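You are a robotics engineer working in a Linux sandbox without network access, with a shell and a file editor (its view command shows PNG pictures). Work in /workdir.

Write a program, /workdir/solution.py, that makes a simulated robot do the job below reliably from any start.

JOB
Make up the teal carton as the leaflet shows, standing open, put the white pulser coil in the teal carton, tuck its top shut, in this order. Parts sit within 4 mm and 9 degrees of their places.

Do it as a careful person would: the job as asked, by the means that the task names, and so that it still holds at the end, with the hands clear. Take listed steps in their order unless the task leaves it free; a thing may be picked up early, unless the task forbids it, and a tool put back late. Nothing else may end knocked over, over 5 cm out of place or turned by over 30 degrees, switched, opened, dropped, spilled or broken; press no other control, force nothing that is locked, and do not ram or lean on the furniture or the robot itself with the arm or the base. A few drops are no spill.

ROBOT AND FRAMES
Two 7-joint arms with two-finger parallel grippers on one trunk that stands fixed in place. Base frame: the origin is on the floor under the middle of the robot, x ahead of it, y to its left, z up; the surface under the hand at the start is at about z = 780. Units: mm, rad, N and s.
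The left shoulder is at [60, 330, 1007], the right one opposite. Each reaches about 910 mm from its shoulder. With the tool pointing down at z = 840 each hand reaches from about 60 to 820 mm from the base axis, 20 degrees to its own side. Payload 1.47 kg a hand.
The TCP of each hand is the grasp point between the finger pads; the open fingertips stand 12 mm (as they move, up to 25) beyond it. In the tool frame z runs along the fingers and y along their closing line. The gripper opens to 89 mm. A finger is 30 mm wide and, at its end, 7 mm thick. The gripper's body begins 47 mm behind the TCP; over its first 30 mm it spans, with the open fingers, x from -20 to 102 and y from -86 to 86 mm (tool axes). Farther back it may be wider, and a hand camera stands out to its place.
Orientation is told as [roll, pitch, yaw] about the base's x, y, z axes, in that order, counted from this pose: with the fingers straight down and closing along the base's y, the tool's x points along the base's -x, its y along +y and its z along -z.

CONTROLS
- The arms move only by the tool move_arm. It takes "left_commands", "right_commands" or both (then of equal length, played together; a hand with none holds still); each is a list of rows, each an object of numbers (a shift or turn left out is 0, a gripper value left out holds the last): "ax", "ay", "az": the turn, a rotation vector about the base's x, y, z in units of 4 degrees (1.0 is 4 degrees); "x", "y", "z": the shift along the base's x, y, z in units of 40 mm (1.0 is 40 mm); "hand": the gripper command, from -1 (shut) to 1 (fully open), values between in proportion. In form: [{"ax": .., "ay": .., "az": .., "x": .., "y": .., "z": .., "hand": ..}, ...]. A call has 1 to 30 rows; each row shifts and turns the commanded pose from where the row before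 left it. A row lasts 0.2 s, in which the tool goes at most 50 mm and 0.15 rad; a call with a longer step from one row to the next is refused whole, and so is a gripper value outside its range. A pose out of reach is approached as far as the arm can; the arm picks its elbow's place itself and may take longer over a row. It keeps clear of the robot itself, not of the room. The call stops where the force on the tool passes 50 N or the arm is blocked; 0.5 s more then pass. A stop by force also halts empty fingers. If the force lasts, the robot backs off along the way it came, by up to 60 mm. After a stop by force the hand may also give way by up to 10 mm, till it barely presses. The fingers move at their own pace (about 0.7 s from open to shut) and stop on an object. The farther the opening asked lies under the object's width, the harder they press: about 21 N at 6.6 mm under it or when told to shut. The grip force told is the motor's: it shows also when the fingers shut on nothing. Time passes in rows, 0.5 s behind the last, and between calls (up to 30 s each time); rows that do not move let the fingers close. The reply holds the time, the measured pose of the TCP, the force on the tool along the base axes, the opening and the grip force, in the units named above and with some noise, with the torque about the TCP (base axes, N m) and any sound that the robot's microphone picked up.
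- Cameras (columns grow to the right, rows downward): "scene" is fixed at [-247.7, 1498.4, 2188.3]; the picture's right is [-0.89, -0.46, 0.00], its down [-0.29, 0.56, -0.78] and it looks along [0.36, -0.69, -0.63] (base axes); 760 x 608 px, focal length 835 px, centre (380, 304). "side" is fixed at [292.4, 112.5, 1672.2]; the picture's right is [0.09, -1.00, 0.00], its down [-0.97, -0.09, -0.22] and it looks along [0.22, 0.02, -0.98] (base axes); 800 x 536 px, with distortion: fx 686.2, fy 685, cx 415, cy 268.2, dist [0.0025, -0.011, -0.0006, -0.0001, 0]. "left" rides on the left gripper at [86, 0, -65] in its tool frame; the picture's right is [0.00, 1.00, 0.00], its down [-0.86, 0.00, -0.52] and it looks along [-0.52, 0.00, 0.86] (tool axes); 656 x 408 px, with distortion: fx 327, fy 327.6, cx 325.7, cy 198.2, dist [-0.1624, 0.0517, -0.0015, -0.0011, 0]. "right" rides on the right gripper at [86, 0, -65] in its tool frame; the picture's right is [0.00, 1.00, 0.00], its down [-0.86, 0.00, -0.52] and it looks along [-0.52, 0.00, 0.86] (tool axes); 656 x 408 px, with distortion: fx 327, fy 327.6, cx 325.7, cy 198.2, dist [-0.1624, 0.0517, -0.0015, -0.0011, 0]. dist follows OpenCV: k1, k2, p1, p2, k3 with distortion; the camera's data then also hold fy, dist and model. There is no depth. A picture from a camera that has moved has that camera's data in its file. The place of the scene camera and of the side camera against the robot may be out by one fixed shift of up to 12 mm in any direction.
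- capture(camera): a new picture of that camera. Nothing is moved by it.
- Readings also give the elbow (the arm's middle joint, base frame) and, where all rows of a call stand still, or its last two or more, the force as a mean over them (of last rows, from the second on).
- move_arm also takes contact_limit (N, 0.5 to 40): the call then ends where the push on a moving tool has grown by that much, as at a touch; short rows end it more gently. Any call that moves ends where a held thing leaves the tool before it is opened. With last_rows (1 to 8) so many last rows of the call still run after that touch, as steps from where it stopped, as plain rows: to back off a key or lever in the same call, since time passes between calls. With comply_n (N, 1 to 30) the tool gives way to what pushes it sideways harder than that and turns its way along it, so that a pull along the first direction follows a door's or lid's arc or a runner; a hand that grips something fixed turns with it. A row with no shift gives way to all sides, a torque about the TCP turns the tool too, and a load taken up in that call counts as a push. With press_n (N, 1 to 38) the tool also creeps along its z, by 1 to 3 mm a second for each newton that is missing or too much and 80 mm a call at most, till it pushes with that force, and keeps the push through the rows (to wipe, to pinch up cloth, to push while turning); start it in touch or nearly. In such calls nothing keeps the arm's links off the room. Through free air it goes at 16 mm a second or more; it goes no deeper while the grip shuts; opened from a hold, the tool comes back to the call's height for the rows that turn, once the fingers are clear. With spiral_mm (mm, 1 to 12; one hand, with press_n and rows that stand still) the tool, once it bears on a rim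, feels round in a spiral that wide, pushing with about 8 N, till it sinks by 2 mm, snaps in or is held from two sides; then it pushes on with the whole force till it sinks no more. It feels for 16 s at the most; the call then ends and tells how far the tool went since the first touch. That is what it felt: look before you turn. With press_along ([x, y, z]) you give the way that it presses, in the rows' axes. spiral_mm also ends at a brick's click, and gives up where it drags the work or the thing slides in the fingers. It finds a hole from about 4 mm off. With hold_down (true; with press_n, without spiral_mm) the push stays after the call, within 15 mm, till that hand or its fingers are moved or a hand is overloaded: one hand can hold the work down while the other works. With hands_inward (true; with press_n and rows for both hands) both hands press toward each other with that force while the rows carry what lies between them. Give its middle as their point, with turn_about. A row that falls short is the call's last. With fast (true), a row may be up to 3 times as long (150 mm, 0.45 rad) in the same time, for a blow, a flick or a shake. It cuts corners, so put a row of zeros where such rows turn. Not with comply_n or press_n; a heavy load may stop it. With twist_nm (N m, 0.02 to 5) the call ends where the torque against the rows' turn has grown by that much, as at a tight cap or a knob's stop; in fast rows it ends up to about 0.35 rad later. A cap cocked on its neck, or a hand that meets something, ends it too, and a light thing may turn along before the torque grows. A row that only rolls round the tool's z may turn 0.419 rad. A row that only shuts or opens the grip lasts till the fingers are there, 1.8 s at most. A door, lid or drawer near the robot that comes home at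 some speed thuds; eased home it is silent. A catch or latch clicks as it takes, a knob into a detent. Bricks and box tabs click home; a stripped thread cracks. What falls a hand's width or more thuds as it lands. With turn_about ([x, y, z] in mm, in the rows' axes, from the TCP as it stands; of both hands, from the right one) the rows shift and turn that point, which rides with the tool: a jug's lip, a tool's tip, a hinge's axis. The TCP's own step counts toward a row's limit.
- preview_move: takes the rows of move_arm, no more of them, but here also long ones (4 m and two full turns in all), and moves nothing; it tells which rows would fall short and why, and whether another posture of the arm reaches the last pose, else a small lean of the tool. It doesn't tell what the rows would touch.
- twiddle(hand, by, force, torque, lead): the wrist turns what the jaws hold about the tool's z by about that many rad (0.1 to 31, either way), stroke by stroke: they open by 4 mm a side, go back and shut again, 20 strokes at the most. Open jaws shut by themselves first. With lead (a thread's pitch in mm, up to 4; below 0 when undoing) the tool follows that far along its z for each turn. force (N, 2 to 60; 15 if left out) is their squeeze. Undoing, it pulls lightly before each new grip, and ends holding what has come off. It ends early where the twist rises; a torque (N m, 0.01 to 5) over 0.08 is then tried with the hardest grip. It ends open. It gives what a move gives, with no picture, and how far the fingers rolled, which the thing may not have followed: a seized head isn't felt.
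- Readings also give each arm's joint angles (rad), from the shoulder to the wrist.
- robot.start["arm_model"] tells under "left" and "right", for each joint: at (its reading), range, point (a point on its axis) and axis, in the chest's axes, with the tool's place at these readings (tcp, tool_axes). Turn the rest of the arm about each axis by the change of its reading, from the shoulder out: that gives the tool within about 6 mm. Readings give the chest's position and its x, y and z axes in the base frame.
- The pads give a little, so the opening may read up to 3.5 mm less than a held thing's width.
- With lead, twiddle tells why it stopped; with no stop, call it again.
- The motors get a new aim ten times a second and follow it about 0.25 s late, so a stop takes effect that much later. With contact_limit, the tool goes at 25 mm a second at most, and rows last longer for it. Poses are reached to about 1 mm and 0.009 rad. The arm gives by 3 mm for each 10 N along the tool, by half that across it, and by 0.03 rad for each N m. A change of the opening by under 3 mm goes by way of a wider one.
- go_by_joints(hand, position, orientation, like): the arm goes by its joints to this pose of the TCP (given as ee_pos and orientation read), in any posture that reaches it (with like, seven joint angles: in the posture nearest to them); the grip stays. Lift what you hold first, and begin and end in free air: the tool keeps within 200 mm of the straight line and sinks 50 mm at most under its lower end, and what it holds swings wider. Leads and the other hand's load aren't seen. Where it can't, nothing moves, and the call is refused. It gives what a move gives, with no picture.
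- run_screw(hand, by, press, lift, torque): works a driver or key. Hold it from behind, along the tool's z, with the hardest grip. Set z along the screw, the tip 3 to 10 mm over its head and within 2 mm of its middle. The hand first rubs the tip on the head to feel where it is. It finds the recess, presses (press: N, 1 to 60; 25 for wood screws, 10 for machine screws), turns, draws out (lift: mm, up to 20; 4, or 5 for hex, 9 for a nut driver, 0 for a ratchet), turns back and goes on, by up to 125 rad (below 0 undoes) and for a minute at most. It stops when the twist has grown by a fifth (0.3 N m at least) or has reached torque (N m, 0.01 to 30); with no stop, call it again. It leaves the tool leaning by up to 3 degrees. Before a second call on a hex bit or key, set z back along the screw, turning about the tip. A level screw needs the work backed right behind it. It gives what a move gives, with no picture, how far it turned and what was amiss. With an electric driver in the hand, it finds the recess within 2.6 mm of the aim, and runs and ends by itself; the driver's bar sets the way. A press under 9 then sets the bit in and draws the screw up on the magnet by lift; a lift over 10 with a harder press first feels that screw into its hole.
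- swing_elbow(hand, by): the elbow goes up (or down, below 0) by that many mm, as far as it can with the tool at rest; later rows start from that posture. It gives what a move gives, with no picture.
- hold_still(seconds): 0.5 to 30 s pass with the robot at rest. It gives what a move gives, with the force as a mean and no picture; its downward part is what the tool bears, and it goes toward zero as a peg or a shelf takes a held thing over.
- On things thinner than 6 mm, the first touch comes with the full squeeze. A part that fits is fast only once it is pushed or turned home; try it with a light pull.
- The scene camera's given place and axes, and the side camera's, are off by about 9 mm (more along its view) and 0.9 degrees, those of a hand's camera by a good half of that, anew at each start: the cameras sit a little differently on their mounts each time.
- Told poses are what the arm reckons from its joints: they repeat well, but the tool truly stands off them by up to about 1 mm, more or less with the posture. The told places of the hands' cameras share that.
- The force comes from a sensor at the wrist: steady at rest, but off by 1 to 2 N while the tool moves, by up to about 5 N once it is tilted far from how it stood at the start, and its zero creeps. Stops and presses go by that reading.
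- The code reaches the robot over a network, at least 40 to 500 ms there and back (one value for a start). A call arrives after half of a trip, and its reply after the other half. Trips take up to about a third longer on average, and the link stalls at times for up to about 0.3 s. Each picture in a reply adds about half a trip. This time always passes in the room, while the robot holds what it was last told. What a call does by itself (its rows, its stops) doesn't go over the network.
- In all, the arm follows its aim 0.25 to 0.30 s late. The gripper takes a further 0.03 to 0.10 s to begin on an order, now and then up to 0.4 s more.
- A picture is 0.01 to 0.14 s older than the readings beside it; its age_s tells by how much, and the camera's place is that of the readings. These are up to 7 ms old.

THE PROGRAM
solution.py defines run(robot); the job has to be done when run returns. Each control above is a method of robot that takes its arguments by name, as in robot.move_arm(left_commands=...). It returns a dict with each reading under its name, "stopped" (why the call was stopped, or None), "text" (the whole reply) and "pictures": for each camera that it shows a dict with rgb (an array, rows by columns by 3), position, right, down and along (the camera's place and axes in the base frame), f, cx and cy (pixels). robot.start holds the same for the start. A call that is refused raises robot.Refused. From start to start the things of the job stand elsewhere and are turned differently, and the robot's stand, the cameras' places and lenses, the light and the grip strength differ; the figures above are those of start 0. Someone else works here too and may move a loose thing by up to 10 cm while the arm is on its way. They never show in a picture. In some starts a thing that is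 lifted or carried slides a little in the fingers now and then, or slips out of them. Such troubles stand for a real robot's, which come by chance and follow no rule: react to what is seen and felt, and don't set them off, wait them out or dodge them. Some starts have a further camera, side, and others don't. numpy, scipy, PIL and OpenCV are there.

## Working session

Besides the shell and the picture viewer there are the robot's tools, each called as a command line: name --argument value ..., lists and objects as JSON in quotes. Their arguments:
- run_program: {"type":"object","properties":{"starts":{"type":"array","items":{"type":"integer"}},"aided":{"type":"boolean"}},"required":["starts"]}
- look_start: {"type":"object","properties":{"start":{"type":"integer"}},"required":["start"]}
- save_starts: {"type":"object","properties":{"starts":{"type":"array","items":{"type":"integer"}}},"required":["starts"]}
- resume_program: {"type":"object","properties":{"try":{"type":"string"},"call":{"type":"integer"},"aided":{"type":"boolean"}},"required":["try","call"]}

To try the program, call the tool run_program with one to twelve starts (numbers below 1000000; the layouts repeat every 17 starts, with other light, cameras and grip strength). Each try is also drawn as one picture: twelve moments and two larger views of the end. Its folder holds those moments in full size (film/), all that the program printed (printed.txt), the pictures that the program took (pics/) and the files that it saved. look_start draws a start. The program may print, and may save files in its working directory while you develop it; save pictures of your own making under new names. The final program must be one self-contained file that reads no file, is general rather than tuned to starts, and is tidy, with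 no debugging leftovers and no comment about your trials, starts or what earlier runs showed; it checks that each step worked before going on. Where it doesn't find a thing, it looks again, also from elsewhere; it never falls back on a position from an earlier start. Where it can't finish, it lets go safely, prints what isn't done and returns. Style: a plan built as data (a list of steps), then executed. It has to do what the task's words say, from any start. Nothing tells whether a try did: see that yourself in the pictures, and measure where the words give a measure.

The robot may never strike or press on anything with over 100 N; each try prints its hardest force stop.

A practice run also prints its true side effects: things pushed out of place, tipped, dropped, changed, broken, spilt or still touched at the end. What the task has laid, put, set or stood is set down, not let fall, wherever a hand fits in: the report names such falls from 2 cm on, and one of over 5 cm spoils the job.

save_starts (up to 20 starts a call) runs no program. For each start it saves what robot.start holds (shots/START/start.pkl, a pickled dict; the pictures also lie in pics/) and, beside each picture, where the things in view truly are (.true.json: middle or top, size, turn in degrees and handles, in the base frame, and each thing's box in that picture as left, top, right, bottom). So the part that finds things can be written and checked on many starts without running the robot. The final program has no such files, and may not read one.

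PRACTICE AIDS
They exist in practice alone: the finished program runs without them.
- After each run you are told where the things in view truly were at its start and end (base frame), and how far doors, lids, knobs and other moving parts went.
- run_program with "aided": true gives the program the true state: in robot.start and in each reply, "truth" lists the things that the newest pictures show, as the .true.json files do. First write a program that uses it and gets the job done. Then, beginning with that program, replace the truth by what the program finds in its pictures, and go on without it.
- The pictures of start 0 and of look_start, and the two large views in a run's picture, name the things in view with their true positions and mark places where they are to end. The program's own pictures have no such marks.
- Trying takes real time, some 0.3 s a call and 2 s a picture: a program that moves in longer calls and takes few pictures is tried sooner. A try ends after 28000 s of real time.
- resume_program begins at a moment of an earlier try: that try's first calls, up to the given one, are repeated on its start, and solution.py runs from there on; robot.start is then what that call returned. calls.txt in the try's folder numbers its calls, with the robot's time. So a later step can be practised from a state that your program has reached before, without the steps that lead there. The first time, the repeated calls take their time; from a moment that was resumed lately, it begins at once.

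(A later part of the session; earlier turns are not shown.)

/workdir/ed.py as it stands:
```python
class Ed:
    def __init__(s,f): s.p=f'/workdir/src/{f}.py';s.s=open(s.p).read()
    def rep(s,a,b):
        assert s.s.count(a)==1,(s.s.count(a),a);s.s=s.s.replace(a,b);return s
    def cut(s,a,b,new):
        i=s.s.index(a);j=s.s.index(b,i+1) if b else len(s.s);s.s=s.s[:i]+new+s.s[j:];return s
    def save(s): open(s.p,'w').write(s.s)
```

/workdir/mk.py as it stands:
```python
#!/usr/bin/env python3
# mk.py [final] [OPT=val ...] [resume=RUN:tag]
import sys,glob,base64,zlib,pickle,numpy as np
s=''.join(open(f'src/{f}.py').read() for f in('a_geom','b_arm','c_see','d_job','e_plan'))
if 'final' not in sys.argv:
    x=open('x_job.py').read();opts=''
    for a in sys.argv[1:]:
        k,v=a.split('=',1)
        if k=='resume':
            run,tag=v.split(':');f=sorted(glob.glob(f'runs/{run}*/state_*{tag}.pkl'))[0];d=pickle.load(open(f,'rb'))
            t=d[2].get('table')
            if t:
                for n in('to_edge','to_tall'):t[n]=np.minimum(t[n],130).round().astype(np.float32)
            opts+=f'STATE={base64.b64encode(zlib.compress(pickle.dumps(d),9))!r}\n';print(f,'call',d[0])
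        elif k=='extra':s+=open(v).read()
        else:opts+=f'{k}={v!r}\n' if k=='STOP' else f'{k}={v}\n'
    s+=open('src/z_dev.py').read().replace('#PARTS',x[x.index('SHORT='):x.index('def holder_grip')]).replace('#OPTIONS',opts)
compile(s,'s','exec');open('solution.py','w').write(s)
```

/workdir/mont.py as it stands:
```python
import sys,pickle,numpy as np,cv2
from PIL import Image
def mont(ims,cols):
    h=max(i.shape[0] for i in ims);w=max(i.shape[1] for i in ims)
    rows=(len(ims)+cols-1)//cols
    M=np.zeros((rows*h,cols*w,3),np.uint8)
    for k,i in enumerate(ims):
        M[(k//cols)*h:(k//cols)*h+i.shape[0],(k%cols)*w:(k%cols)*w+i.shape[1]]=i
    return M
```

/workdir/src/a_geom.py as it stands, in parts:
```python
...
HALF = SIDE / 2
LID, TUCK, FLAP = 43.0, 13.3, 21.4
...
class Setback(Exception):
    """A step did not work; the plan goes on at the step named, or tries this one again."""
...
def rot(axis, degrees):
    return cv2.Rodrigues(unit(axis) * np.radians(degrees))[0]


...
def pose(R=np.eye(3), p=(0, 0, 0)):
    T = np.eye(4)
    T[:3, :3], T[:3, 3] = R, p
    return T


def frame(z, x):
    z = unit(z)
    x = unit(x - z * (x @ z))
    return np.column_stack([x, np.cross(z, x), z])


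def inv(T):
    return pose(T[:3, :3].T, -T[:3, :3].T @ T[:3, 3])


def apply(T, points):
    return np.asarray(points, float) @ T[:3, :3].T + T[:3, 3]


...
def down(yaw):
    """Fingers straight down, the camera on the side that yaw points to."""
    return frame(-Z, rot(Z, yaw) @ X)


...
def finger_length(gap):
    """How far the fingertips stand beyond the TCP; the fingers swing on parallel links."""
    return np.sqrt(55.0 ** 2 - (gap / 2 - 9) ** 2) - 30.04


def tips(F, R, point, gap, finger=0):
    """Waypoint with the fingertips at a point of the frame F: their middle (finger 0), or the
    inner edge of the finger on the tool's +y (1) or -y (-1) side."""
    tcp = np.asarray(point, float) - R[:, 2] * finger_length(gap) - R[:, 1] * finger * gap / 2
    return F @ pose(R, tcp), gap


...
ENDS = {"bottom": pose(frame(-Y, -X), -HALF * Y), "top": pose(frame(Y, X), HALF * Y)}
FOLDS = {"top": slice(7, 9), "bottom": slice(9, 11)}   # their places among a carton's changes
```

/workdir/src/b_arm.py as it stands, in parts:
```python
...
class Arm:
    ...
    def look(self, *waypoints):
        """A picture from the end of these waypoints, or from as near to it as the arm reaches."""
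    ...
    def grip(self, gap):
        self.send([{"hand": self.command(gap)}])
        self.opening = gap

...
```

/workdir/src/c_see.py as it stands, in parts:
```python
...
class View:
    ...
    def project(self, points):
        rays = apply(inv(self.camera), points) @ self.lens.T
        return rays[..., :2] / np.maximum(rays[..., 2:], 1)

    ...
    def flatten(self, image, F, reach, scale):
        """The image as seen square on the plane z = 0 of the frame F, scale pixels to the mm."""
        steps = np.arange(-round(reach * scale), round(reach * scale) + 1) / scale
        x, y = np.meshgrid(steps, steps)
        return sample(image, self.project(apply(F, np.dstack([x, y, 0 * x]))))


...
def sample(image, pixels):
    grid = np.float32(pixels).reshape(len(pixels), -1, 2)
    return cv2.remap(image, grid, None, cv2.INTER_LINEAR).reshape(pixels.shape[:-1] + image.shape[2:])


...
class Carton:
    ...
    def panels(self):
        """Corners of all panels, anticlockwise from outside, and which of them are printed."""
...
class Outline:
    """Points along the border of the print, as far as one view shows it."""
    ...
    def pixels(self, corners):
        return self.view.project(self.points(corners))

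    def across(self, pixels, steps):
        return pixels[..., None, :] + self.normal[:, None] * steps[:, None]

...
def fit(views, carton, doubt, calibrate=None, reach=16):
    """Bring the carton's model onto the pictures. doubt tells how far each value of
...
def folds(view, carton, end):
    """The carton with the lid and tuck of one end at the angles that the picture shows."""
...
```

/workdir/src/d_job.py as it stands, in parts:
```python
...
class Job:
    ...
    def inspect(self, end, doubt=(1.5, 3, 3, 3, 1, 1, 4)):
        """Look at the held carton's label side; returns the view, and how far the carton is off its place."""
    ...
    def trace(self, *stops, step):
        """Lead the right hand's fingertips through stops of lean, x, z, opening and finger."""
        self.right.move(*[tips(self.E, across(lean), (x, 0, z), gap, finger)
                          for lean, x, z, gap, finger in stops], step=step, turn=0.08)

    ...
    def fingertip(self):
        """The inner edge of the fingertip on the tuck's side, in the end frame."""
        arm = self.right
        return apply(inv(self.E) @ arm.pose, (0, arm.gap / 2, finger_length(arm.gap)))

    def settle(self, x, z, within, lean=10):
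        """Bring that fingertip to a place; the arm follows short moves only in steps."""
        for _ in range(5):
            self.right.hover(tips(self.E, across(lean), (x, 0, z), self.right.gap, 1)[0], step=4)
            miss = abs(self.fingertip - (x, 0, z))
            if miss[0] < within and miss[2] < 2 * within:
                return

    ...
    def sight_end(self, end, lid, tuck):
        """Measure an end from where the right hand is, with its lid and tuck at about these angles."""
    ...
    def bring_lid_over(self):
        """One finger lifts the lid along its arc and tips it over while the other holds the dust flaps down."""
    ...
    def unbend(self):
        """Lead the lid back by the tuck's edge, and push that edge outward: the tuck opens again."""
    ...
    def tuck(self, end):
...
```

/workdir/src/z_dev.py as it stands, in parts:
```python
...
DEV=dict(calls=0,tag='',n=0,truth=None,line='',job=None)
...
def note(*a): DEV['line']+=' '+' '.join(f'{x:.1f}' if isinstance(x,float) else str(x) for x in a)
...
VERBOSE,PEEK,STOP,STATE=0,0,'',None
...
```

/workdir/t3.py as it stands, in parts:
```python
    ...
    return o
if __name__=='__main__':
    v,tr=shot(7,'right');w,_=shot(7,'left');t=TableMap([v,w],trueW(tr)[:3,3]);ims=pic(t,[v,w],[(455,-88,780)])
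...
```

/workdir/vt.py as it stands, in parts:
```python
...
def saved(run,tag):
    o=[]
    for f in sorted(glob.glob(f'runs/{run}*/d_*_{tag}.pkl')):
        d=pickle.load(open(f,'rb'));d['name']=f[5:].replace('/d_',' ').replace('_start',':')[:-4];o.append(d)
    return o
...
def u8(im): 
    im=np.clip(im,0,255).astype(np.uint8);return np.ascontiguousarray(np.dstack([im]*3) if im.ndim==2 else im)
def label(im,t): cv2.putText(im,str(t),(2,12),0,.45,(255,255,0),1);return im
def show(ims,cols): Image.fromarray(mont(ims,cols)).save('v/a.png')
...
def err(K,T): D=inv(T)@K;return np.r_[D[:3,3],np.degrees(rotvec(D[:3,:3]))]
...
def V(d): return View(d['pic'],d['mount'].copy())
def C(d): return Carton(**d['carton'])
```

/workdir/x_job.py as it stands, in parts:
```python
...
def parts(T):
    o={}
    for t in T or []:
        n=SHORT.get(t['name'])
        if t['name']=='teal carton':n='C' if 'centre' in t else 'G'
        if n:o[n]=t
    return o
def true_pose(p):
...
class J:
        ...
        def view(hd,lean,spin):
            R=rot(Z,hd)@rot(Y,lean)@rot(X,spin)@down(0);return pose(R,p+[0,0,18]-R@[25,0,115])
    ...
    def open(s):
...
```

```bash
cd /workdir && ls runs/050_start9/ | head -50; cat > t6.py <<'EOF'
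from vt import *
import sys
run=sys.argv[1];tag=sys.argv[2]
L=pickle.load(open(glob.glob(f'runs/{run}*/log.pkl')[0],'rb'))
ds=saved(run,tag)
E=None
for d in ds:
    K=true_pose(parts(d['truth']))
    if K is not None:E=K@ENDS['top' if tag[-1]=='t' else 'bottom'];break
for c,t,n,k,o in L:
    if t!=tag:continue
    T=pose(Rotation.from_euler('xyz',o['right_orientation']).as_matrix()@down(180),o['right_ee_pos']);g=o['right_finger_gap']
    f=lambda s:apply(inv(E)@T,(0,s*g/2,finger_length(g)))
    print(c,n[:4],f(1),f(-1),g,E[:3,:3].T@np.array(o['right_contact_force']),o['stopped'] or '', 'click' in o['text'])
for d in ds:
    p=parts(d['truth']);K=true_pose(p);print(d['name'],[(k,round(p[k]['now'],1)) for k in p if 'now' in p[k]],err(K@ENDS['top' if tag[-1]=='t' else 'bottom'],E) if K is not None else '')
EOF
python3 t6.py 050 tuckt
```

```text
calls.txt
d_0137_pick_coil.pkl
d_0139_pick_coil.pkl
d_0143_put_coil.pkl
d_0150_put_coil.pkl
d_0152_steady.pkl
d_0154_steady.pkl
d_0159_steady.pkl
d_0170_push_flaps.pkl
d_0177_tuckt.pkl
d_0179_tuckt.pkl
d_0186_tuckt.pkl
d_0194_tuckt.pkl
film
film.png
log.pkl
pics
printed.txt
solution.py
state_0133_pick_coil.pkl
state_0141_put_coil.pkl
state_0150_steady.pkl
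state_0159_push_flaps.pkl
state_0170_tuckt.pkl
171 move [11.9 -1.6 62.9] [-74.   -1.4  56.1] 86.1 [ 0.1 -0.2  0.1]  False
172 move [11.9 -1.6 62.9] [-74.   -1.4  56.1] 86.1 [ 0.1 -0.1  0.1]  False
173 move [11.9 -0.2  2.5] [-73.9  -0.1  -4.4] 86.1 [0.1 0.1 0.1]  False
174 move [14.3  0.1  2. ] [-26.7   0.1  10.5] 41.9 [-0.7  0.9  2.1]  False
175 move [13.7 -0.4  1.4] [-15.7  -0.6   9. ] 30.4 [-1.2  1.2  0.7]  False
176 move [32.6  0.3  7.6] [-1.3  0.3  9.2] 34.0 [-0.2 -0.2  0.3]  FalseTraceback (most recent call last):
  File "/workdir/t6.py", line 12, in <module>
    T=pose(Rotation.from_euler('xyz',o['right_orientation']).as_matrix()@down(180),o['right_ee_pos']);g=o['right_finger_gap']
                                     ~^^^^^^^^^^^^^^^^^^^^^
KeyError: 'right_orientation'
```

```bash
cd /workdir && sed -i "s/if t!=tag:continue/if t!=tag or n=='capture':continue/" t6.py && python3 t6.py 050 tuckt | tail -24
```

```text
171 move [11.9 -1.6 62.9] [-74.   -1.4  56.1] 86.1 [ 0.1 -0.2  0.1]  False
172 move [11.9 -1.6 62.9] [-74.   -1.4  56.1] 86.1 [ 0.1 -0.1  0.1]  False
173 move [11.9 -0.2  2.5] [-73.9  -0.1  -4.4] 86.1 [0.1 0.1 0.1]  False
174 move [14.3  0.1  2. ] [-26.7   0.1  10.5] 41.9 [-0.7  0.9  2.1]  False
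175 move [13.7 -0.4  1.4] [-15.7  -0.6   9. ] 30.4 [-1.2  1.2  0.7]  False
176 move [32.6  0.3  7.6] [-1.3  0.3  9.2] 34.0 [-0.2 -0.2  0.3]  False
178 move [22.1  1.1  8.1] [-1.7  1.   9.2] 23.8 [-0.2 -0.2  0.1]  False
180 move [20.3  0.5  5.8] [-3.2  0.5  9.8] 23.8 [-0.6 -0.2  0.2]  False
181 move [20.9 -0.3  4.3] [-2.5 -0.5  8.3] 23.8 [-0.7 -0.1  0.2]  False
182 move [20.7 -0.5  5.1] [-2.7 -0.5  9.3] 23.8 [-0.5 -0.   0.2]  False
183 move [20.6 -0.4  2.4] [-2.8 -0.4  6.6] 23.8 [-0.6  0.2  0.7]  False
184 move [21.3 -0.7  3.7] [-2.8 -0.8  4.8] 24.1 [-0.4  0.7  2.9]  False
185 move [22.6 -0.2  6.1] [-0.9 -0.3 10.1] 23.8 [-0.6  0.   0.1]  False
187 move [21.1 -0.8  5.4] [-2.3 -0.9  9.4] 23.8 [-0.4 -0.1  0.1]  False
188 move [20.7  0.   5.3] [-2.7 -0.1  9.5] 23.8 [-0.5 -0.   0.1]  False
189 move [20.4 -0.1  2.4] [-3.  -0.2  6.6] 23.8 [-0.5 -0.   0.7]  False
190 move [20.8 -1.4  3.6] [-3.3 -1.5  4.7] 24.1 [-0.2  0.3  1.9]  False
191 move [27.3 -0.9  4.9] [ 2.9 -0.8  5.1] 24.4 [-2.3  1.   6. ]  False
192 move [31.5 -2.1 60. ] [ 7.7 -2.1 59.9] 23.8 [-0.1 -0.1  0.2]  False
193 move [12.6 14.9 80.6] [-11.2  14.9  80.6] 23.8 [ 0.7 -0.8 -0.3]  False
050:9 0177_tuckt [('TT', 73.8), ('TD1', 86.3), ('TL', 67.3), ('BD1', 89.3), ('TD2', 100.0), ('BL', 89.9), ('BT', 101.4), ('BD2', 89.3), ('S', 90.7)] [0. 0. 0. 0. 0. 0.]
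050:9 0179_tuckt [('TD1', 86.0), ('TT', 91.0), ('TL', 65.9), ('BD1', 89.3), ('TD2', 100.0), ('BL', 89.9), ('BT', 101.4), ('BD2', 89.3), ('S', 90.7)] [0. 0. 0. 0. 0. 0.]
050:9 0186_tuckt [('TT', 110.0), ('TD1', 85.9), ('TL', 64.9), ('BD1', 89.3), ('TD2', 100.0), ('BL', 90.0), ('BT', 101.4), ('BD2', 89.4), ('S', 90.7)] [0. 0. 0. 0. 0. 0.]
050:9 0194_tuckt [('TD1', 80.7), ('BD1', 89.3), ('TD2', 100.0), ('BL', 90.0), ('BT', 101.4), ('TL', 39.6), ('BD2', 89.4), ('TT', 112.3), ('S', 90.9)] [-0.   0.  -0.  -0.  -0.  -0.1]
```

```bash
cd /workdir && grep -h "tuck[bt]:" runs/04[4-9]*/printed.txt runs/050*/printed.txt | cut -c1-220; cat > t7.py <<'EOF'
from vt import *
ims=[]
for f in sorted(glob.glob('runs/0[45]*/d_*_tuck?.pkl')):
    d=pickle.load(open(f,'rb'))
    if 'mount' not in d or not d.get('truth'):continue
    end='top' if f[-5]=='t' else 'bottom';p=parts(d['truth']);k=end[0].upper()
    if k+'L' not in p or k+'T' not in p or not 55<p[k+'L']['now']<80:continue
    print(f[5:],d['gaps'][1],p[k+'L']['now'],p[k+'T']['now'])
EOF
python3 t7.py
```

```text
100 tuckb: 21.2:58/102 20.6:61/109 q0.72 [0.6,0.4,-1.4,-0.6,0.0,0.3] S90/90
80 tuckb: [V q0.81 was [0.2,-1.1,-0.2,0.0] true [0.6,-1.2,-0.5,-0.3] 68/69 68/69/86/96 S90] 21.2:66/85 F0.6 F1.3 20.6:76/105 F0.3 F0.5 90/104/89/96
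170 tuckt: [V q0.81 was [-0.5,0.1,-1.3,0.1] true [0.7,-0.6,-0.0,-0.0] 66/65 66/66/86/100 S90] 21.2:64/86 F0.6 F0.2 q0.95 [-1 -1 -2  0  0  0] 90/102/89/100
88 tuckb: [V q0.86 was [0.4,-0.2,0.0,0.0] true [-0.8,0.4,0.9,0.3] 66/85 68/85/86/97 S91] 21.2 F2.5 20.6 F0.9 F0.2 90/100/89/97
80 tuckb: q0.65 [ 0  0  0 -1  0  0] [V q0.65 was [-0.1,-0.3,-1.0,-0.2] true [0.1,0.1,-0.3,-0.2] 65/80 65/82/86/98 S90] 21.2 F0.4 F0.3 90/103/89/98
80 tuckb: [V q0.86 was [0.5,-0.1,-0.3,0.2] true [-1.0,0.1,0.8,0.4] 69/62 71/62/87/100 S90] 21.2 F3.2 20.6 F0.8 F0.5 90/103/89/100
80 tuckb: [V q0.67 was [-1.2,-0.4,-0.5,0.2] true [0.0,0.5,0.2,0.2] 68/85 66/86/86/97 S90] 21.2 F0.5 F0.2 90/105/89/100
168 tuckt: [V q0.71 was [0.2,-0.3,-1.1,0.2] true [0.9,-0.0,0.6,0.0] 68/77 68/82/85/100 S89] 21.2 F0.1 F0.5 90/102/89/100
88 tuckb: [V q0.88 was [0.3,-0.5,-0.6,0.2] true [-0.1,-0.0,0.4,0.2] 64/67 64/69/85/94 S90] 21.2 F2.1 20.6 F1.1 F0.3 90/103/89/94
80 tuckb: [V q0.70 was [0.1,-0.1,-1.0,-0.1] true [0.7,0.5,0.7,-0.1] 65/77 65/76/85/97 S91] 21.2 F0.1 F0.2 90/105/89/100
82 tuckb: [V q0.81 was [0.6,0.5,-0.0,-0.1] true [0.4,0.6,0.1,0.3] 63/77 64/77/85/95 S90] 21.3 F0.1 F0.0 90/102/89/95
82 tuckb: [V q0.87 was [0.4,-0.1,0.0,0.0] true [-0.0,1.0,1.5,0.1] 66/84 66/84/86/97 S91] 21.3 F0.6 F0.3 90/101/89/97
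89 tuckb: [V q0.72 was [0.0,-0.3,-0.3,0.2] true [-0.1,0.0,0.4,0.1] 68/67 68/68/86/99 S91] 21.3 F1.4 20.8 F0.6 F-0.2 90/102/89/99
179 tuckt: [V q0.77 was [0.3,0.5,-1.1,0.1] true [0.0,0.0,0.9,0.1] 68/71 69/120/86/100 S89] 21.3 F1.8 20.8 F2.7 20.2 F2.1 19.6 F2.0 19.1 F2.3 18.5 F1.6
82 tuckb: [V q0.73 was [0.2,-0.3,-0.6,-0.5] true [0.3,0.5,0.5,-0.2] 66/76 66/75/86/98 S90] 21.3 F0.2 F0.1 90/101/89/98
170 tuckt: [V q0.85 was [0.3,-0.6,-0.6,0.2] true [0.5,0.3,1.1,-0.1] 64/73 64/73/86/100 S92] 21.3 F1.8 20.8 F1.8 20.2 F1.5 19.6 F1.5 19.1 F1.9 18.5 F2.5
170 tuckt: [V q0.80 was [0.6,-0.9,-0.6,0.0] true [0.3,0.5,1.1,-0.1] 67/72 67/74/86/100 S91] 21.3:66/91 F0.5 F2.7 20.8:65/110 F0.6 F1.8
045_start1/d_0108_tuckb.pkl 23.9 58.0 101.7
045_start1/d_0114_tuckb.pkl 23.9 61.1 109.4
046_start1/d_0087_tuckb.pkl 34.0 67.7 68.6
046_start1/d_0089_tuckb.pkl 23.6 66.1 84.8
046_start1/d_0095_tuckb.pkl 23.6 75.6 104.8
046_start1/d_0177_tuckt.pkl 33.7 65.9 65.8
046_start1/d_0179_tuckt.pkl 24.5 64.1 85.5
047_start0/d_0095_tuckb.pkl 33.6 67.7 85.4
047_start4/d_0087_tuckb.pkl 34.0 65.2 81.8
048_start0/d_0087_tuckb.pkl 34.0 70.6 62.5
048_start4/d_0087_tuckb.pkl 33.5 66.5 86.1
048_start4/d_0175_tuckt.pkl 34.8 68.3 81.5
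048_start7/d_0095_tuckb.pkl 33.6 64.1 68.9
048_start9/d_0087_tuckb.pkl 34.0 64.8 76.0
049_start2/d_0089_tuckb.pkl 33.5 63.5 76.6
049_start5/d_0089_tuckb.pkl 34.0 66.4 84.4
049_start7/d_0096_tuckb.pkl 33.6 68.3 68.0
049_start7/d_0186_tuckt.pkl 34.4 69.0 119.9
049_start9/d_0089_tuckb.pkl 34.3 66.2 74.6
049_start9/d_0177_tuckt.pkl 34.0 64.0 73.4
050_start9/d_0177_tuckt.pkl 34.0 67.3 73.8
050_start9/d_0179_tuckt.pkl 23.8 65.9 91.0
050_start9/d_0186_tuckt.pkl 23.8 64.9 110.0
```

```bash
cd /workdir && cat > t7.py <<'EOF'
from vt import *
ims=[]
fs='045_start1/d_0108_tuckb 045_start1/d_0114_tuckb 046_start1/d_0089_tuckb 046_start1/d_0095_tuckb 046_start1/d_0179_tuckt 050_start9/d_0177_tuckt 050_start9/d_0179_tuckt 050_start9/d_0186_tuckt'.split()
for f in fs:
    d=pickle.load(open(f'runs/{f}.pkl','rb'));v=V(d)
    end='top' if f[-1]=='t' else 'bottom';p=parts(d['truth']);k=end[0].upper()
    c=C(d);doubt=np.r_[1,1,1,.5,.5,.5,1,0,0,0,0];doubt[FOLDS[end]]=5,15
    c,q=fit([v],replace(c,**{end:(65,95,80)}),doubt,reach=10)
    print(f,p[k+'L']['now'],p[k+'T']['now'],np.round(getattr(c,end),1),round(q,2))
    E=c.K@ENDS[end];m=v.project(apply(E,(15,20,8))).round().astype(int);h=60;sc=3
    im=cv2.resize(u8(v.rgb)[m[1]-h:m[1]+h,m[0]-h:m[0]+h],None,fx=sc,fy=sc,interpolation=cv2.INTER_CUBIC)
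    o=Outline(v,c)
    for pp in o.pixels(c.panels()[0]):cv2.circle(im,tuple(int(x) for x in ((pp-m+h+.5)*sc-.5).round()),1,(255,255,0),-1)
    ims.append(label(im,f"{p[k+'L']['now']}/{p[k+'T']['now']}"))
show(ims,4)
EOF
python3 t7.py
```

```text
045_start1/d_0108_tuckb 58.0 101.7 [ 58.2 101.7  80. ] 0.86
045_start1/d_0114_tuckb 61.1 109.4 [ 62.3 112.9  80. ] 0.76
046_start1/d_0089_tuckb 66.1 84.8 [63.8 90.1 80. ] 0.78
046_start1/d_0095_tuckb 75.6 104.8 [ 64.4 106.   80. ] 0.69
046_start1/d_0179_tuckt 64.1 85.5 [65.  87.7 80. ] 0.82
050_start9/d_0177_tuckt 67.3 73.8 [67.4 73.5 80. ] 0.81
050_start9/d_0179_tuckt 65.9 91.0 [66.1 94.7 80. ] 0.85
050_start9/d_0186_tuckt 64.9 110.0 [65.2 93.9 80. ] 0.67
```

View /workdir/v/a.png

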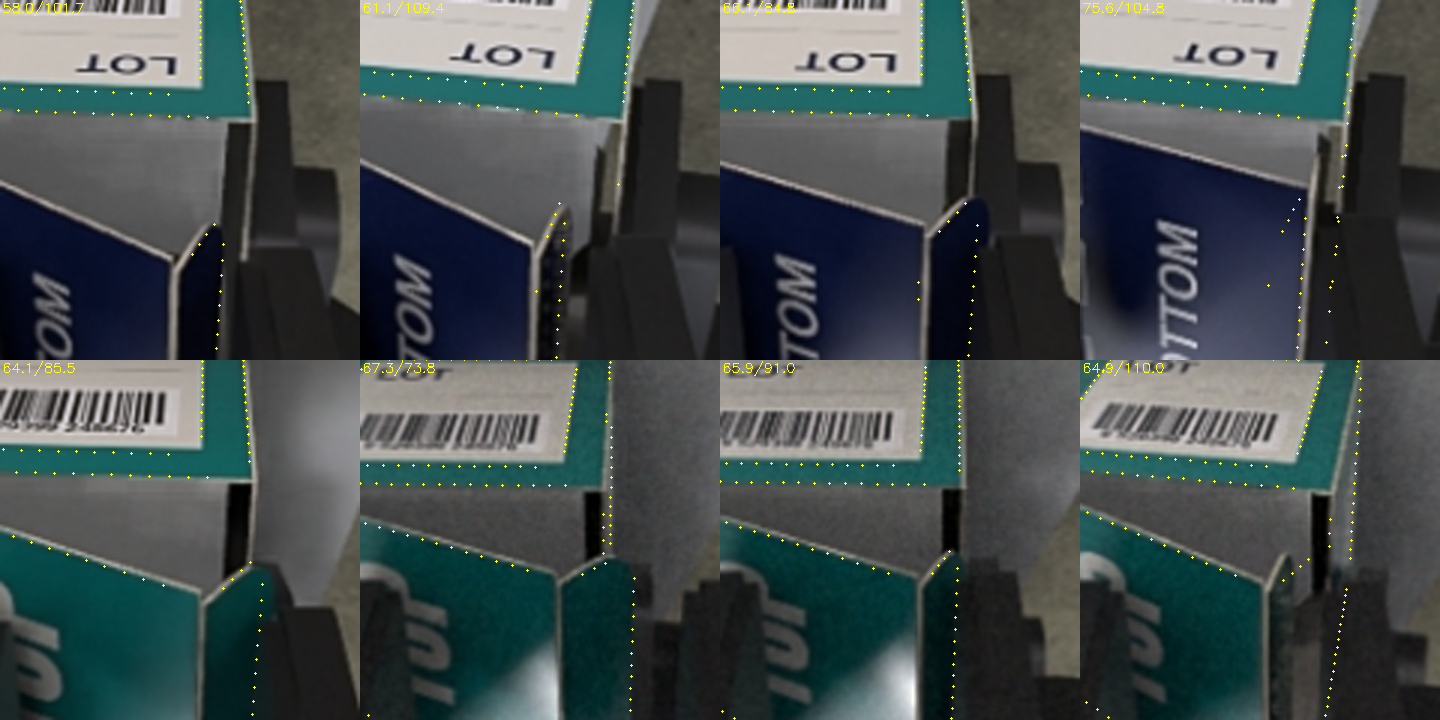

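```bash
cd /workdir && cat > e1.py <<'EOF'

def funnel(self):
    arm=self.right;end=DEV['tag'][-1]
    def peek(t):
        self.link.robot.capture(camera='right');p=parts(DEV['truth']);k=end.upper()
        print(t,self.fingertip,arm.gap,arm.force,p[k+'L']['now'],p[k+'T']['now'])
    self.trace((3, -1.3, 10.8, 29, -1), (3, -1.3, 10.8, 25, -1), step=3);peek('pre')
    self.trace((10,23.3,5.8,28.5,1),step=3);peek('set')
    for g in (26,25,24,23,22):
        arm.grip(g);peek(g)
        if parts(DEV['truth'])[end.upper()+'T']['now']>101:break
    arm.aim=arm.pose
    x=self.fingertip[0]+1
    self.trace((10,x,2.4,25.5,1),step=1.5);peek('down')
    self.trace((2.5,x+.5,2.4,25.5,1),step=1.5);peek('lean')
    return True
Job.funnel=funnel
EOF
./mk.py extra=e1.py resume=050_start9:tuckt
```

```text
runs/050_start9/state_0170_tuckt.pkl call 170
```

resume_program --try "050_start9" --call 170 --aided true

```text
start 9: the program ran to its end; ended at 337 s after 32 calls; force stops 0; side effects: none; picture: runs/051_start9/film.png
truly, at the start (base frame, mm): white pulser coil middle [530.0, 56.0, 790.0], turned 94.0 degrees; teal carton top [571.0, 212.0, 819.0], turned 171.0 degrees; back box flap middle [565.0, -194.0, 915.0], turned to -18.0 degrees (shut 90.0, open -18.0); top tuck middle [542.0, 311.0, 802.0], turned to 0.0 degrees (shut 90.0, open 0.0); top lid middle [538.0, 283.0, 802.0], turned to 0.0 degrees (shut 90.0, open 0.0); carton panel middle [531.0, 239.0, 802.0], turned to 6.0 degrees (shut 0.0, open 90.0); side panel middle [531.0, 239.0, 799.0], turned to 6.0 degrees (shut 0.0, open 90.0); top far-side dust flap middle [578.0, 265.0, 800.0], turned to 0.0 degrees (shut 90.0, open 0.0); carton panel middle [574.0, 233.0, 800.0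], turned to 6.0 degrees (shut 0.0, open 90.0); bottom label-side dust flap middle [524.0, 208.0, 799.0], turned to -0.0 degrees (shut 90.0, open 0.0); left box flap middle [456.0, -280.0, 912.0], turned to -18.0 degrees (shut 90.0, open -18.0); sealed carton middle [495.0, -233.0, 850.0], turned 0.0 degrees; blank rest middle [555.0, 236.0, 789.0], turned -99.0 degrees; sealed carton middle [542.0, -233.0, 850.0], turned 0.0 degrees; bottom far-side dust flap middle [570.0, 200.0, 799.0], turned to 0.0 degrees (shut 90.0, open 0.0); bottom lid middle [567.0, 189.0, 796.0], turned to -0.0 degrees (shut 90.0, open 0.0)
truly, at the end (base frame, mm): teal carton middle [452.0, 143.0, 803.0], turned -68.0 degrees; teal carton top [473.0, 151.0, 783.0], turned -68.0 degrees; top far-side dust flap middle [470.0, 162.0, 825.0], turned to 89.3 degrees (shut 90.0, open 0.0); carton panel middle [465.0, 172.0, 803.0], turned to 90.7 degrees (shut 0.0, open 90.0); top lid middle [473.0, 152.0, 826.0], turned to 90.0 degrees (shut 90.0, open 0.0); top label-side dust flap middle [476.0, 141.0, 823.0], turned to 100.0 degrees (shut 90.0, open 0.0); top tuck middle [454.0, 144.0, 819.0], turned to 102.4 degrees (shut 90.0, open 0.0); carton panel middle [494.0, 160.0, 803.0], turned to 90.7 degrees (shut 0.0, open 90.0); bottom far-side dust flap middle [468.0, 161.0, 781.0], turned to 89.3 degrees (shut 90.0, open 0.0); side panel middle [481.0, 131.0, 803.0], turned to 90.7 degrees (shut 0.0, open 90.0); bottom tuck middle [492.0, 159.0, 787.0], turned to 101.4 degrees (shut 90.0, open 0.0); blank rest middle [556.0, 235.0, 789.0], turned -99.0 degrees; bottom lid middle [473.0, 151.0, 780.0], turned to 90.0 degrees (shut 90.0, open 0.0); bottom label-side dust flap middle [478.0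, 141.0, 781.0], turned to 89.4 degrees (shut 90.0, open 0.0); carton leaflet middle [744.0, 62.0, 913.0], turned -92.0 degrees; back box flap middle [565.0, -194.0, 915.0], turned to -18.0 degrees (shut 90.0, open -18.0)
truly, parts that move: back box flap turns from 90 (shut) to -18 (open) degrees: -18 at the start, -18 to -18 on the way, -18 at the end; top tuck turns from 90 (shut) to 0 (open) degrees: 0 at the start, 0 to 105.9 on the way, 102.4 at the end; top lid turns from 90 (shut) to 0 (open) degrees: 0 at the start, -62.3 to 90 on the way, 90 at the end; carton panel turns from 0 (shut) to 90 (open) degrees: 6 at the start, 6 to 6 on the way, 6 at the end; side panel turns from 0 (shut) to 90 (open) degrees: 6 at the start, 6 to 90.7 on the way, 90.7 at the end; top far-side dust flap turns from 90 (shut) to 0 (open) degrees: 0 at the start, 0 to 100 on the way, 89.3 at the end; carton panel turns from 0 (shut) to 90 (open) degrees: 6 at the start, 6 to 6 on the way, 6 at the end; bottom label-side dust flap turns from 90 (shut) to 0 (open) degrees: -0 at the start, -0 to 98.3 on the way, 89.4 at the end
pre [23.3  1.7  9.3] 24.8 [0.2 0.2 0.1] 64.8 84.9
set [22.6  0.8  6. ] 28.7 [0.4 0.3 0.2] 58.3 85.9
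26 [21.1  0.8  6. ] 25.7 [0.6 0.3 0.2] 61.6 98.4
25 [21.   0.8  6. ] 25.7 [0.6 0.3 0.1] 61.6 98.4
24 [20.3  0.8  6.1] 24.1 [0.5 0.3 0.2] 63.4 105.9
down [22.2  1.2  2.1] 26.1 [0.6 0.2 0.2] 72.4 105.9
lean [22.9 -0.   2.8] 26.1 [-0.3 -1.7  1.3] 90.0 102.4
170 tuckt: [V q0.83 was [0.3,-1.3,-0.6,-0.0] true [-0.0,0.1,1.1,-0.1] 65/72 66/73/86/100 S91] 90/102/89/100
The coil is in the carton, and the carton is shut.
calls 202 t 337
```

```bash
cd /workdir && cat > t7.py <<'EOF'
from vt import *
def load():
    out=[]
    for f in sorted(glob.glob('runs/0[4-9]*/d_*_tuck?.pkl')):
        d=pickle.load(open(f,'rb'))
        if 'mount' not in d or not d.get('truth'):continue
        end='top' if f[-5]=='t' else 'bottom';p=parts(d['truth']);k=end[0].upper()
        if k+'L' not in p or k+'T' not in p or not 55<p[k+'L']['now']<71:continue
        v=V(d);c=C(d);doubt=np.r_[1.5,1,1,1,1,1,2,0,0,0,0];doubt[FOLDS[end]]=5,15
        c,q=fit([v],replace(c,**{end:(63,np.clip(p[k+'T']['now'],70,100),80)}),doubt,reach=10)
        out.append((f[5:-4].replace('start','').replace('/d',''),v,c,end,p[k+'L']['now'],p[k+'T']['now'],d['gaps'][1]))
    return out
if __name__=='__main__':
    ims=[]
    for f,v,c,end,L,T,g in load():
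        if T<84 or g>30:continue
        print(f,L,T,np.round(getattr(c,end),1))
        # rectify on the tuck's side plane y=20.8
        E=c.K@ENDS[end];F=E@pose(frame(-Y,X),(19,20.8,12))
        im=v.flatten(v.rgb*1.5,F,11,12)[::-1]
        ims.append(label(u8(im),f"{L}/{T}"))
    show(ims,6)
EOF
python3 t7.py
```

```text
045_1_0108_tuckb 58.0 101.7 [ 58.3 101.6  80. ]
045_1_0114_tuckb 61.1 109.4 [ 62.4 113.1  80. ]
046_1_0089_tuckb 66.1 84.8 [63.4 90.1 80. ]
046_1_0179_tuckt 64.1 85.5 [65.1 87.4 80. ]
050_9_0179_tuckt 65.9 91.0 [66.3 94.5 80. ]
050_9_0186_tuckt 64.9 110.0 [ 65.5 107.9  80. ]
051_9_0179_tuckt 64.8 84.9 [65.  88.3 80. ]
051_9_0181_tuckt 58.3 85.9 [58.8 87.7 80. ]
051_9_0183_tuckt 61.6 98.4 [62.1 98.1 80. ]
051_9_0185_tuckt 61.6 98.4 [61.9 98.1 80. ]
051_9_0187_tuckt 63.4 105.9 [ 63.8 106.4  80. ]
```

View /workdir/v/a.png

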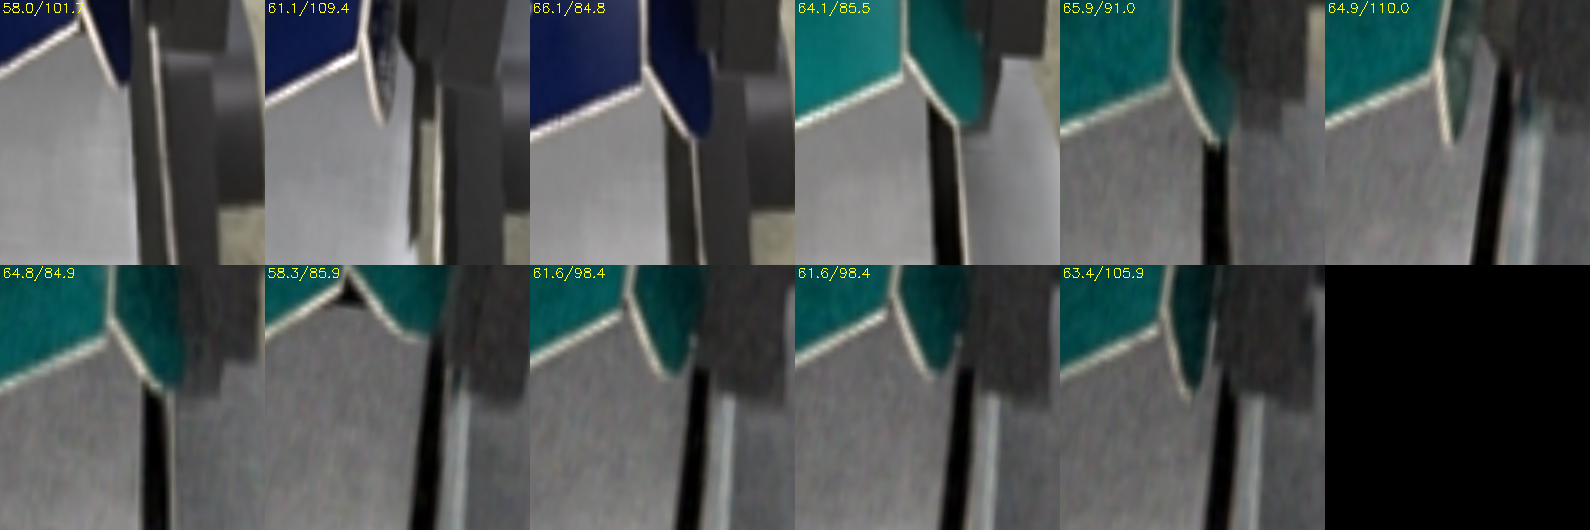

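```bash
cd /workdir && cat > t8.py <<'EOF'
from t7 import *
def tuck_angle(view,carton,end,slack=.6,far=8.5,w=.9):
    lid=getattr(carton,end)[0]
    corner=carton.K@ENDS[end]@pose(rot(Y,lid),(-HALF,20.8,.5))@pose(p=LID*Z)
    angles=np.arange(55,125,.5);along=np.arange(2,far,.4);aside=np.arange(-slack,slack+.01,.1)
    sc=[]
    for a in angles:
        F=corner@pose(rot(Y,a))
        s,x=np.meshgrid(along,aside)
        g=lambda dx:sample(view.rgb[...,0],view.project(apply(F,np.dstack([x+dx,0*x,s]))))
        r=(g(0)-.5*(g(w)+g(-w))).mean(1)
        sc.append((r.max(),aside[r.argmax()]))
    i=np.argmax([s[0] for s in sc]);return angles[i],round(float(sc[i][0])),round(float(sc[i][1]),1)
if __name__=='__main__':
  D=load();R=[]
  for f,v,c,end,L,T,g in D:
    r=[tuck_angle(v,c,end,*a) for a in((.6,8.5,.9),(.6,7,.7),(.3,8.5,.7),(.6,10,.9))];R.append([x[0]-T for x in r])
    print(f,L,T,round(getattr(c,end)[1]-T,1),np.array(R[-1]),r[0][1:])
  print(np.mean(R,0),np.std(R,0))
EOF
python3 t8.py
```

```text
045_1_0108_tuckb 58.0 101.7 -0.1 [-1.2 -1.2 -1.2 -1.2] (91, -0.0)
045_1_0114_tuckb 61.1 109.4 3.7 [-2.4 -1.4 -1.4 -2.4] (65, 0.1)
046_1_0087_tuckb 67.7 68.6 0.7 [-5.6 -1.1 -4.6 -5.6] (77, 0.4)
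046_1_0089_tuckb 66.1 84.8 5.3 [1.2 1.2 1.2 0.2] (101, 0.2)
046_1_0177_tuckt 65.9 65.8 -0.0 [-4.3 -1.3 -4.3 -4.3] (81, 0.2)
046_1_0179_tuckt 64.1 85.5 1.9 [-5.5 -7.  -5.5 -5.5] (82, -0.0)
047_0_0095_tuckb 67.7 85.4 -0.7 [-1.9 -1.9 -1.9 -2.9] (76, 0.1)
047_4_0087_tuckb 65.2 81.8 -1.6 [-2.8  0.2 -2.8 -3.8] (76, 0.2)
048_0_0087_tuckb 70.6 62.5 -0.3 [-1.   0.5 -1.  -1.5] (97, -0.0)
048_4_0087_tuckb 66.5 86.1 -0.9 [-6.1 -4.6 -4.6 -6.1] (69, 0.4)
048_4_0175_tuckt 68.3 81.5 -4.5 [-3.  -1.  -2.5 -4. ] (55, -0.1)
048_7_0095_tuckb 64.1 68.9 -1.5 [-2.9 -1.9 -1.9 -4.4] (37, -0.0)
048_9_0087_tuckb 64.8 76.0 0.4 [-4.5 -3.  -3.5 -2. ] (76, 0.3)
049_2_0089_tuckb 63.5 76.6 0.6 [-5.6 -3.6 -3.6 -3.1] (47, 0.5)
049_5_0089_tuckb 66.4 84.4 -0.3 [-2.9 -0.4 -1.9 -3.9] (82, 0.4)
049_7_0096_tuckb 68.3 68.0 -1.0 [-3.  -1.5 -3.5 -3. ] (33, -0.1)
049_7_0186_tuckt 69.0 119.9 -22.6 [-3.9 -4.4 -7.9 -3.9] (23, -0.6)
049_9_0089_tuckb 66.2 74.6 1.5 [-6.1 -6.1 -3.6 -7.1] (64, 0.5)
049_9_0177_tuckt 64.0 73.4 -0.3 [-4.9 -4.9 -7.9 -4.9] (55, -0.6)
050_9_0177_tuckt 67.3 73.8 -1.2 [-5.3 -3.8 -5.3 -5.3] (60, 0.1)
050_9_0179_tuckt 65.9 91.0 3.5 [-6.  -4.5 -5.  -6. ] (58, 0.2)
050_9_0186_tuckt 64.9 110.0 -2.1 [-2.  -2.5 -2.5 -2. ] (65, -0.2)
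051_9_0177_tuckt 65.7 73.2 -0.7 [-4.2 -4.2 -4.2 -4.2] (66, -0.1)
051_9_0179_tuckt 64.8 84.9 3.4 [-6.4 -4.9 -5.4 -5.4] (64, 0.2)
051_9_0181_tuckt 58.3 85.9 1.8 [-4.4 -2.9 -4.4 -5.9] (61, 0.1)
051_9_0183_tuckt 61.6 98.4 -0.3 [-2.9 -1.4 -1.4 -1.4] (64, -0.0)
051_9_0185_tuckt 61.6 98.4 -0.3 [-2.9 -1.9 -3.4 -2.9] (66, -0.0)
051_9_0187_tuckt 63.4 105.9 0.5 [-3.4 -2.4 -2.4 -3.4] (47, 0.1)
[-3.7 -2.6 -3.4 -3.8] [1.8 2.  2.  1.7]
```

```bash
cd /workdir && cat > t8.py <<'EOF'
from t7 import *
def tuck_angle(view,carton,end,y0=20.8,k=0,far=8.5,w=.8):
    lid=getattr(carton,end)[0]
    corner=carton.K@ENDS[end]@pose(rot(Y,lid),(-HALF,y0,.5))@pose(p=LID*Z)
    angles=np.arange(55,125,.5)
    s,x=np.meshgrid(np.arange(1.5,far,.4),np.arange(-.6,.61,.1))
    def ridge(a):
        g=lambda dx:sample(view.rgb[...,0],view.project(apply(corner@pose(rot(Y,a)),np.dstack([x+dx,-k*(s/8)**2,s]))))
        return (2*g(0)-g(w)-g(-w)).mean(1).max()
    return max(angles,key=ridge)
if __name__=='__main__':
  D=load();T=np.array([d[5] for d in D])
  for a in [(20.8,k,far) for k in(0,.5,1,1.5) for far in(6,7.5,9)]:
    e=np.array([tuck_angle(*d[1:4],*a) for d in D])-T
    print(a,*[f'{e[m].mean():.1f}±{e[m].std():.1f}' for m in(T<80,(T>80)&(T<95),(T>95)&(T<115))],e[T>84])
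EOF
python3 t8.py
```

```text
(20.8, 0, 6) -1.4±1.5 -0.6±2.8 -0.7±0.9 [ 0.8 -0.9  5.7 -5.5  1.1 -3.1  0.1 -4.4 -1.5 -0.5 -0.4 -1.4 -1.4 -1.9 -0.4]
(20.8, 0, 7.5) -2.8±1.6 -2.3±2.7 -1.6±0.9 [-0.2 -1.4  3.7 -7.  -0.9 -4.6 -1.4 -4.4 -3.5 -1.  -3.9 -2.9 -2.9 -1.9 -2.4]
(20.8, 0, 9) -3.7±1.3 -3.1±2.1 -1.8±0.7 [-1.2 -1.4  1.2 -5.5 -0.9 -6.1 -1.9 -4.4 -4.  -1.  -5.4 -3.4 -2.9 -1.9 -2.4]
(20.8, 0.5, 6) 1.4±1.7 1.8±2.9 0.7±0.7 [ 1.3 -0.4  8.2 -4.   3.6 -0.1  1.6 -4.4  1.   0.   1.1  2.1  1.6  1.1  0.6]
(20.8, 0.5, 7.5) 1.2±1.5 1.0±2.6 0.4±0.6 [ 1.3 -0.4  6.2 -4.   2.6 -1.6  2.1 -4.4 -0.5  0.   0.6  0.6  0.1  1.1  0.1]
(20.8, 0.5, 9) 0.4±1.9 0.4±2.3 -0.1±0.8 [ 1.3 -0.4  5.2 -3.   2.1 -1.6  1.1 -4.4 -2.5  0.  -0.9  0.1  0.1 -0.4 -1.4]
(20.8, 1, 6) 4.6±2.0 4.1±2.5 1.9±0.8 [ 3.3  1.6  9.2 -1.   5.1  2.4  4.6 -4.4  2.5  1.   3.6  5.1  2.6  2.1  1.1]
(20.8, 1, 7.5) 4.7±2.0 4.1±2.5 2.2±1.0 [ 3.3  1.6  9.2 -1.   5.1  2.4  4.6 -4.9  2.5  1.   3.6  5.1  2.6  3.6  1.1]
(20.8, 1, 9) 5.1±1.8 3.7±2.5 2.2±1.0 [ 3.3  1.6  7.7 -1.   5.1  1.4  4.6 -4.4  1.   1.   2.6  5.1  2.6  3.6  1.1]
(20.8, 1.5, 6) 7.4±1.9 6.3±2.6 3.7±1.4 [ 4.3  2.1 11.7  1.5  6.1  3.9  6.1 -4.9  5.   3.   6.1  7.1  5.6  5.1  2.1]
(20.8, 1.5, 7.5) 8.6±2.2 6.9±2.4 4.1±1.3 [ 5.8  2.1 11.7  2.   6.6  5.4  6.6 -4.9  5.   3.   6.6  8.6  5.1  5.1  3.6]
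(20.8, 1.5, 9) 9.7±2.0 7.6±2.3 4.7±1.4 [ 5.8  3.6 11.7  3.5  8.1  5.4  8.6 -4.9  5.   3.   6.6  8.6  5.6  6.6  3.6]
```

```bash
cd /workdir && python3 - <<'EOF'
from ed import Ed
Ed('c_see').cut('def folds(view','    def evidence','''def folds(view, carton, end, lids=range(-75, 31, 3), tucks=range(0, 131, 13)):
    """The carton with the lid and tuck of one end at the angles that the picture shows."""
''').rep('''    best = max((replace(carton, **{end: (lid, tuck, dust)})
                for lid in range(-75, 31, 3) for tuck in range(0, 131, 13)), key=evidence)
''','''    best = max((replace(carton, **{end: (lid, tuck, dust)}) for lid, tuck in product(lids, tucks)), key=evidence)
''').rep('''def patches(view''','''def tuck_angle(view, carton, end):
    """How far the tuck is bent, from the way that its bright cut edge runs."""
    crease = carton.K @ ENDS[end] @ pose(rot(Y, getattr(carton, end)[0]), (-HALF, 20.8, 0.5)) @ pose(p=LID * Z)
    along, aside = np.meshgrid(np.arange(1.5, 7.5, 0.4), np.arange(-0.6, 0.61, 0.1))

    def ridge(angle):
        lines = [np.dstack([aside + x, -along ** 2 / 128, along]) for x in (-0.8, 0, 0.8)]
        red = sample(view.rgb[..., 0], view.project(apply(crease @ pose(rot(Y, angle)), lines)))
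        return (2 * red[1] - red[0] - red[2]).mean(1).max()

    return max(np.arange(60, 130, 0.5), key=ridge)


def patches(view''').save()
Ed('d_job').cut('    def settle(','    def crease','').cut('    def sight_end','    def bring_lid_over','''    def sight_end(self, end, lid, tuck):
        """Measure an end from where the right hand is, with its lid and tuck at about these angles."""
        doubt = np.r_[1.5, 1, 1, 1, 1, 1, 2, 0, 0, 0, 0]
        doubt[FOLDS[end]] = 5, 15
        view = self.right.look()
        self.carton, share = fit([view], replace(self.carton, **{end: (lid, tuck, 80)}), doubt, reach=10)
        self.E = self.carton.K @ ENDS[end]
        if share < 0.4:
            raise Setback("the carton is not seen in the left hand")
        return view

''').cut('    def funnel','    def unbend','''    def aim_tuck(self, end):
        """One finger holds the lid while the other bends the tuck, little by little, till it points
        at the slot behind the wall; tells whether it does."""
        arm, angle = self.right, 88
        self.trace((3, -1.3, 10.8, 29, -1), (3, -1.3, 10.8, 25, -1), (10, 23.3, 5.8, 28.5, 1), step=3)
        for _ in range(9):
            view = self.sight_end(end, 61, angle + 4)
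            angle = tuck_angle(view, self.carton, end)
            if angle > ENTRY - 2.5:
                break
            arm.grip(arm.opening - np.clip((ENTRY - angle) / 4.5, 0.8, 2.5))
        return abs(angle - ENTRY) < 6.5

    def press_lid(self, end):
        """Press the lid home, and look how far it stays down; returns its angle."""
        x, gap = self.fingertip[0] + 1.3, self.right.opening
        if getattr(self.carton, end)[0] < 70:
            self.trace((10, x, 5.8, gap, 1), (10, x, 2.4, gap, 1), (2.5, x + 0.5, 2.4, gap, 1), step=1.5)
        self.trace((3, 3, 4.5, gap, -1), (0, 6, 1, gap, -1), step=2)
        self.trace((0, 8, 60, gap, -1), step=15)
        view = self.right.look(tips(self.E, across(away=20), (0, 15, 80), gap))
        self.carton = folds(view, self.carton, end, range(90, 10, -4), (ENTRY,))
        return getattr(self.carton, end)[0]

''').cut('    def tuck(self','    # ------------------------------------------------------------ the coil','''    def tuck(self, end):
        self.bring_lid_over()
        self.sight_end(end, 64, getattr(self.carton, end)[1])
        if self.aim_tuck(end):
            for _ in range(3):
                lid = self.press_lid(end)
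                if lid > 86:
                    self.carton = replace(self.carton, **{end: (90, 90, 90)})
                    self.inspect(end, (1.5, 1.5, 2, 2, 1, 1, 2))
                    return
                if lid < 70:
                    break
        self.unbend()
        self.carton = replace(self.carton, **{end: (-45, 70, 60)})
        self.inspect(end)
        raise Setback("the tuck has not found the slot")

''').rep('''STATION = 170 ''','''ENTRY = 102                            # a tuck bent this far goes in between the wall and the dust flaps
STATION = 170 ''').save()
e=Ed('z_dev')
e.cut('_settle=Job.settle','_att=Arm','''_ta=tuck_angle
def tuck_angle(v,c,end):
    a=_ta(v,c,end);note(f"{a:.0f}({angles(end,'T')})");return a
_pl=Job.press_lid
def press_lid(s,end):
    s.right.clicked=False;a=_pl(s,end);note(f'lid{a:.0f}'+'c'*s.right.clicked);return a
Job.press_lid=press_lid
''').cut('_se=Job.sight_end','VERBOSE,PEEK','').save()
EOF
grep -n "clicked" src/*.py; cat > e1.py <<'EOF'

_aim=Job.aim_tuck
def aim_tuck(s,end):
    global ENTRY
    if not DEV.get('once'):
        DEV['once']=1;ENTRY=113;_aim(s,end);ENTRY=102;return True
    return _aim(s,end)
Job.aim_tuck=aim_tuck
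EOF
./mk.py extra=e1.py resume=050_start9:tuckt
```

```text
src/b_arm.py:32:        self.clicked = False
src/b_arm.py:107:        self.clicked |= "click" in self.link.reading["text"]
src/z_dev.py:56:    s.right.clicked=False;a=_pl(s,end);note(f'lid{a:.0f}'+'c'*s.right.clicked);return a
runs/050_start9/state_0170_tuckt.pkl call 170
```

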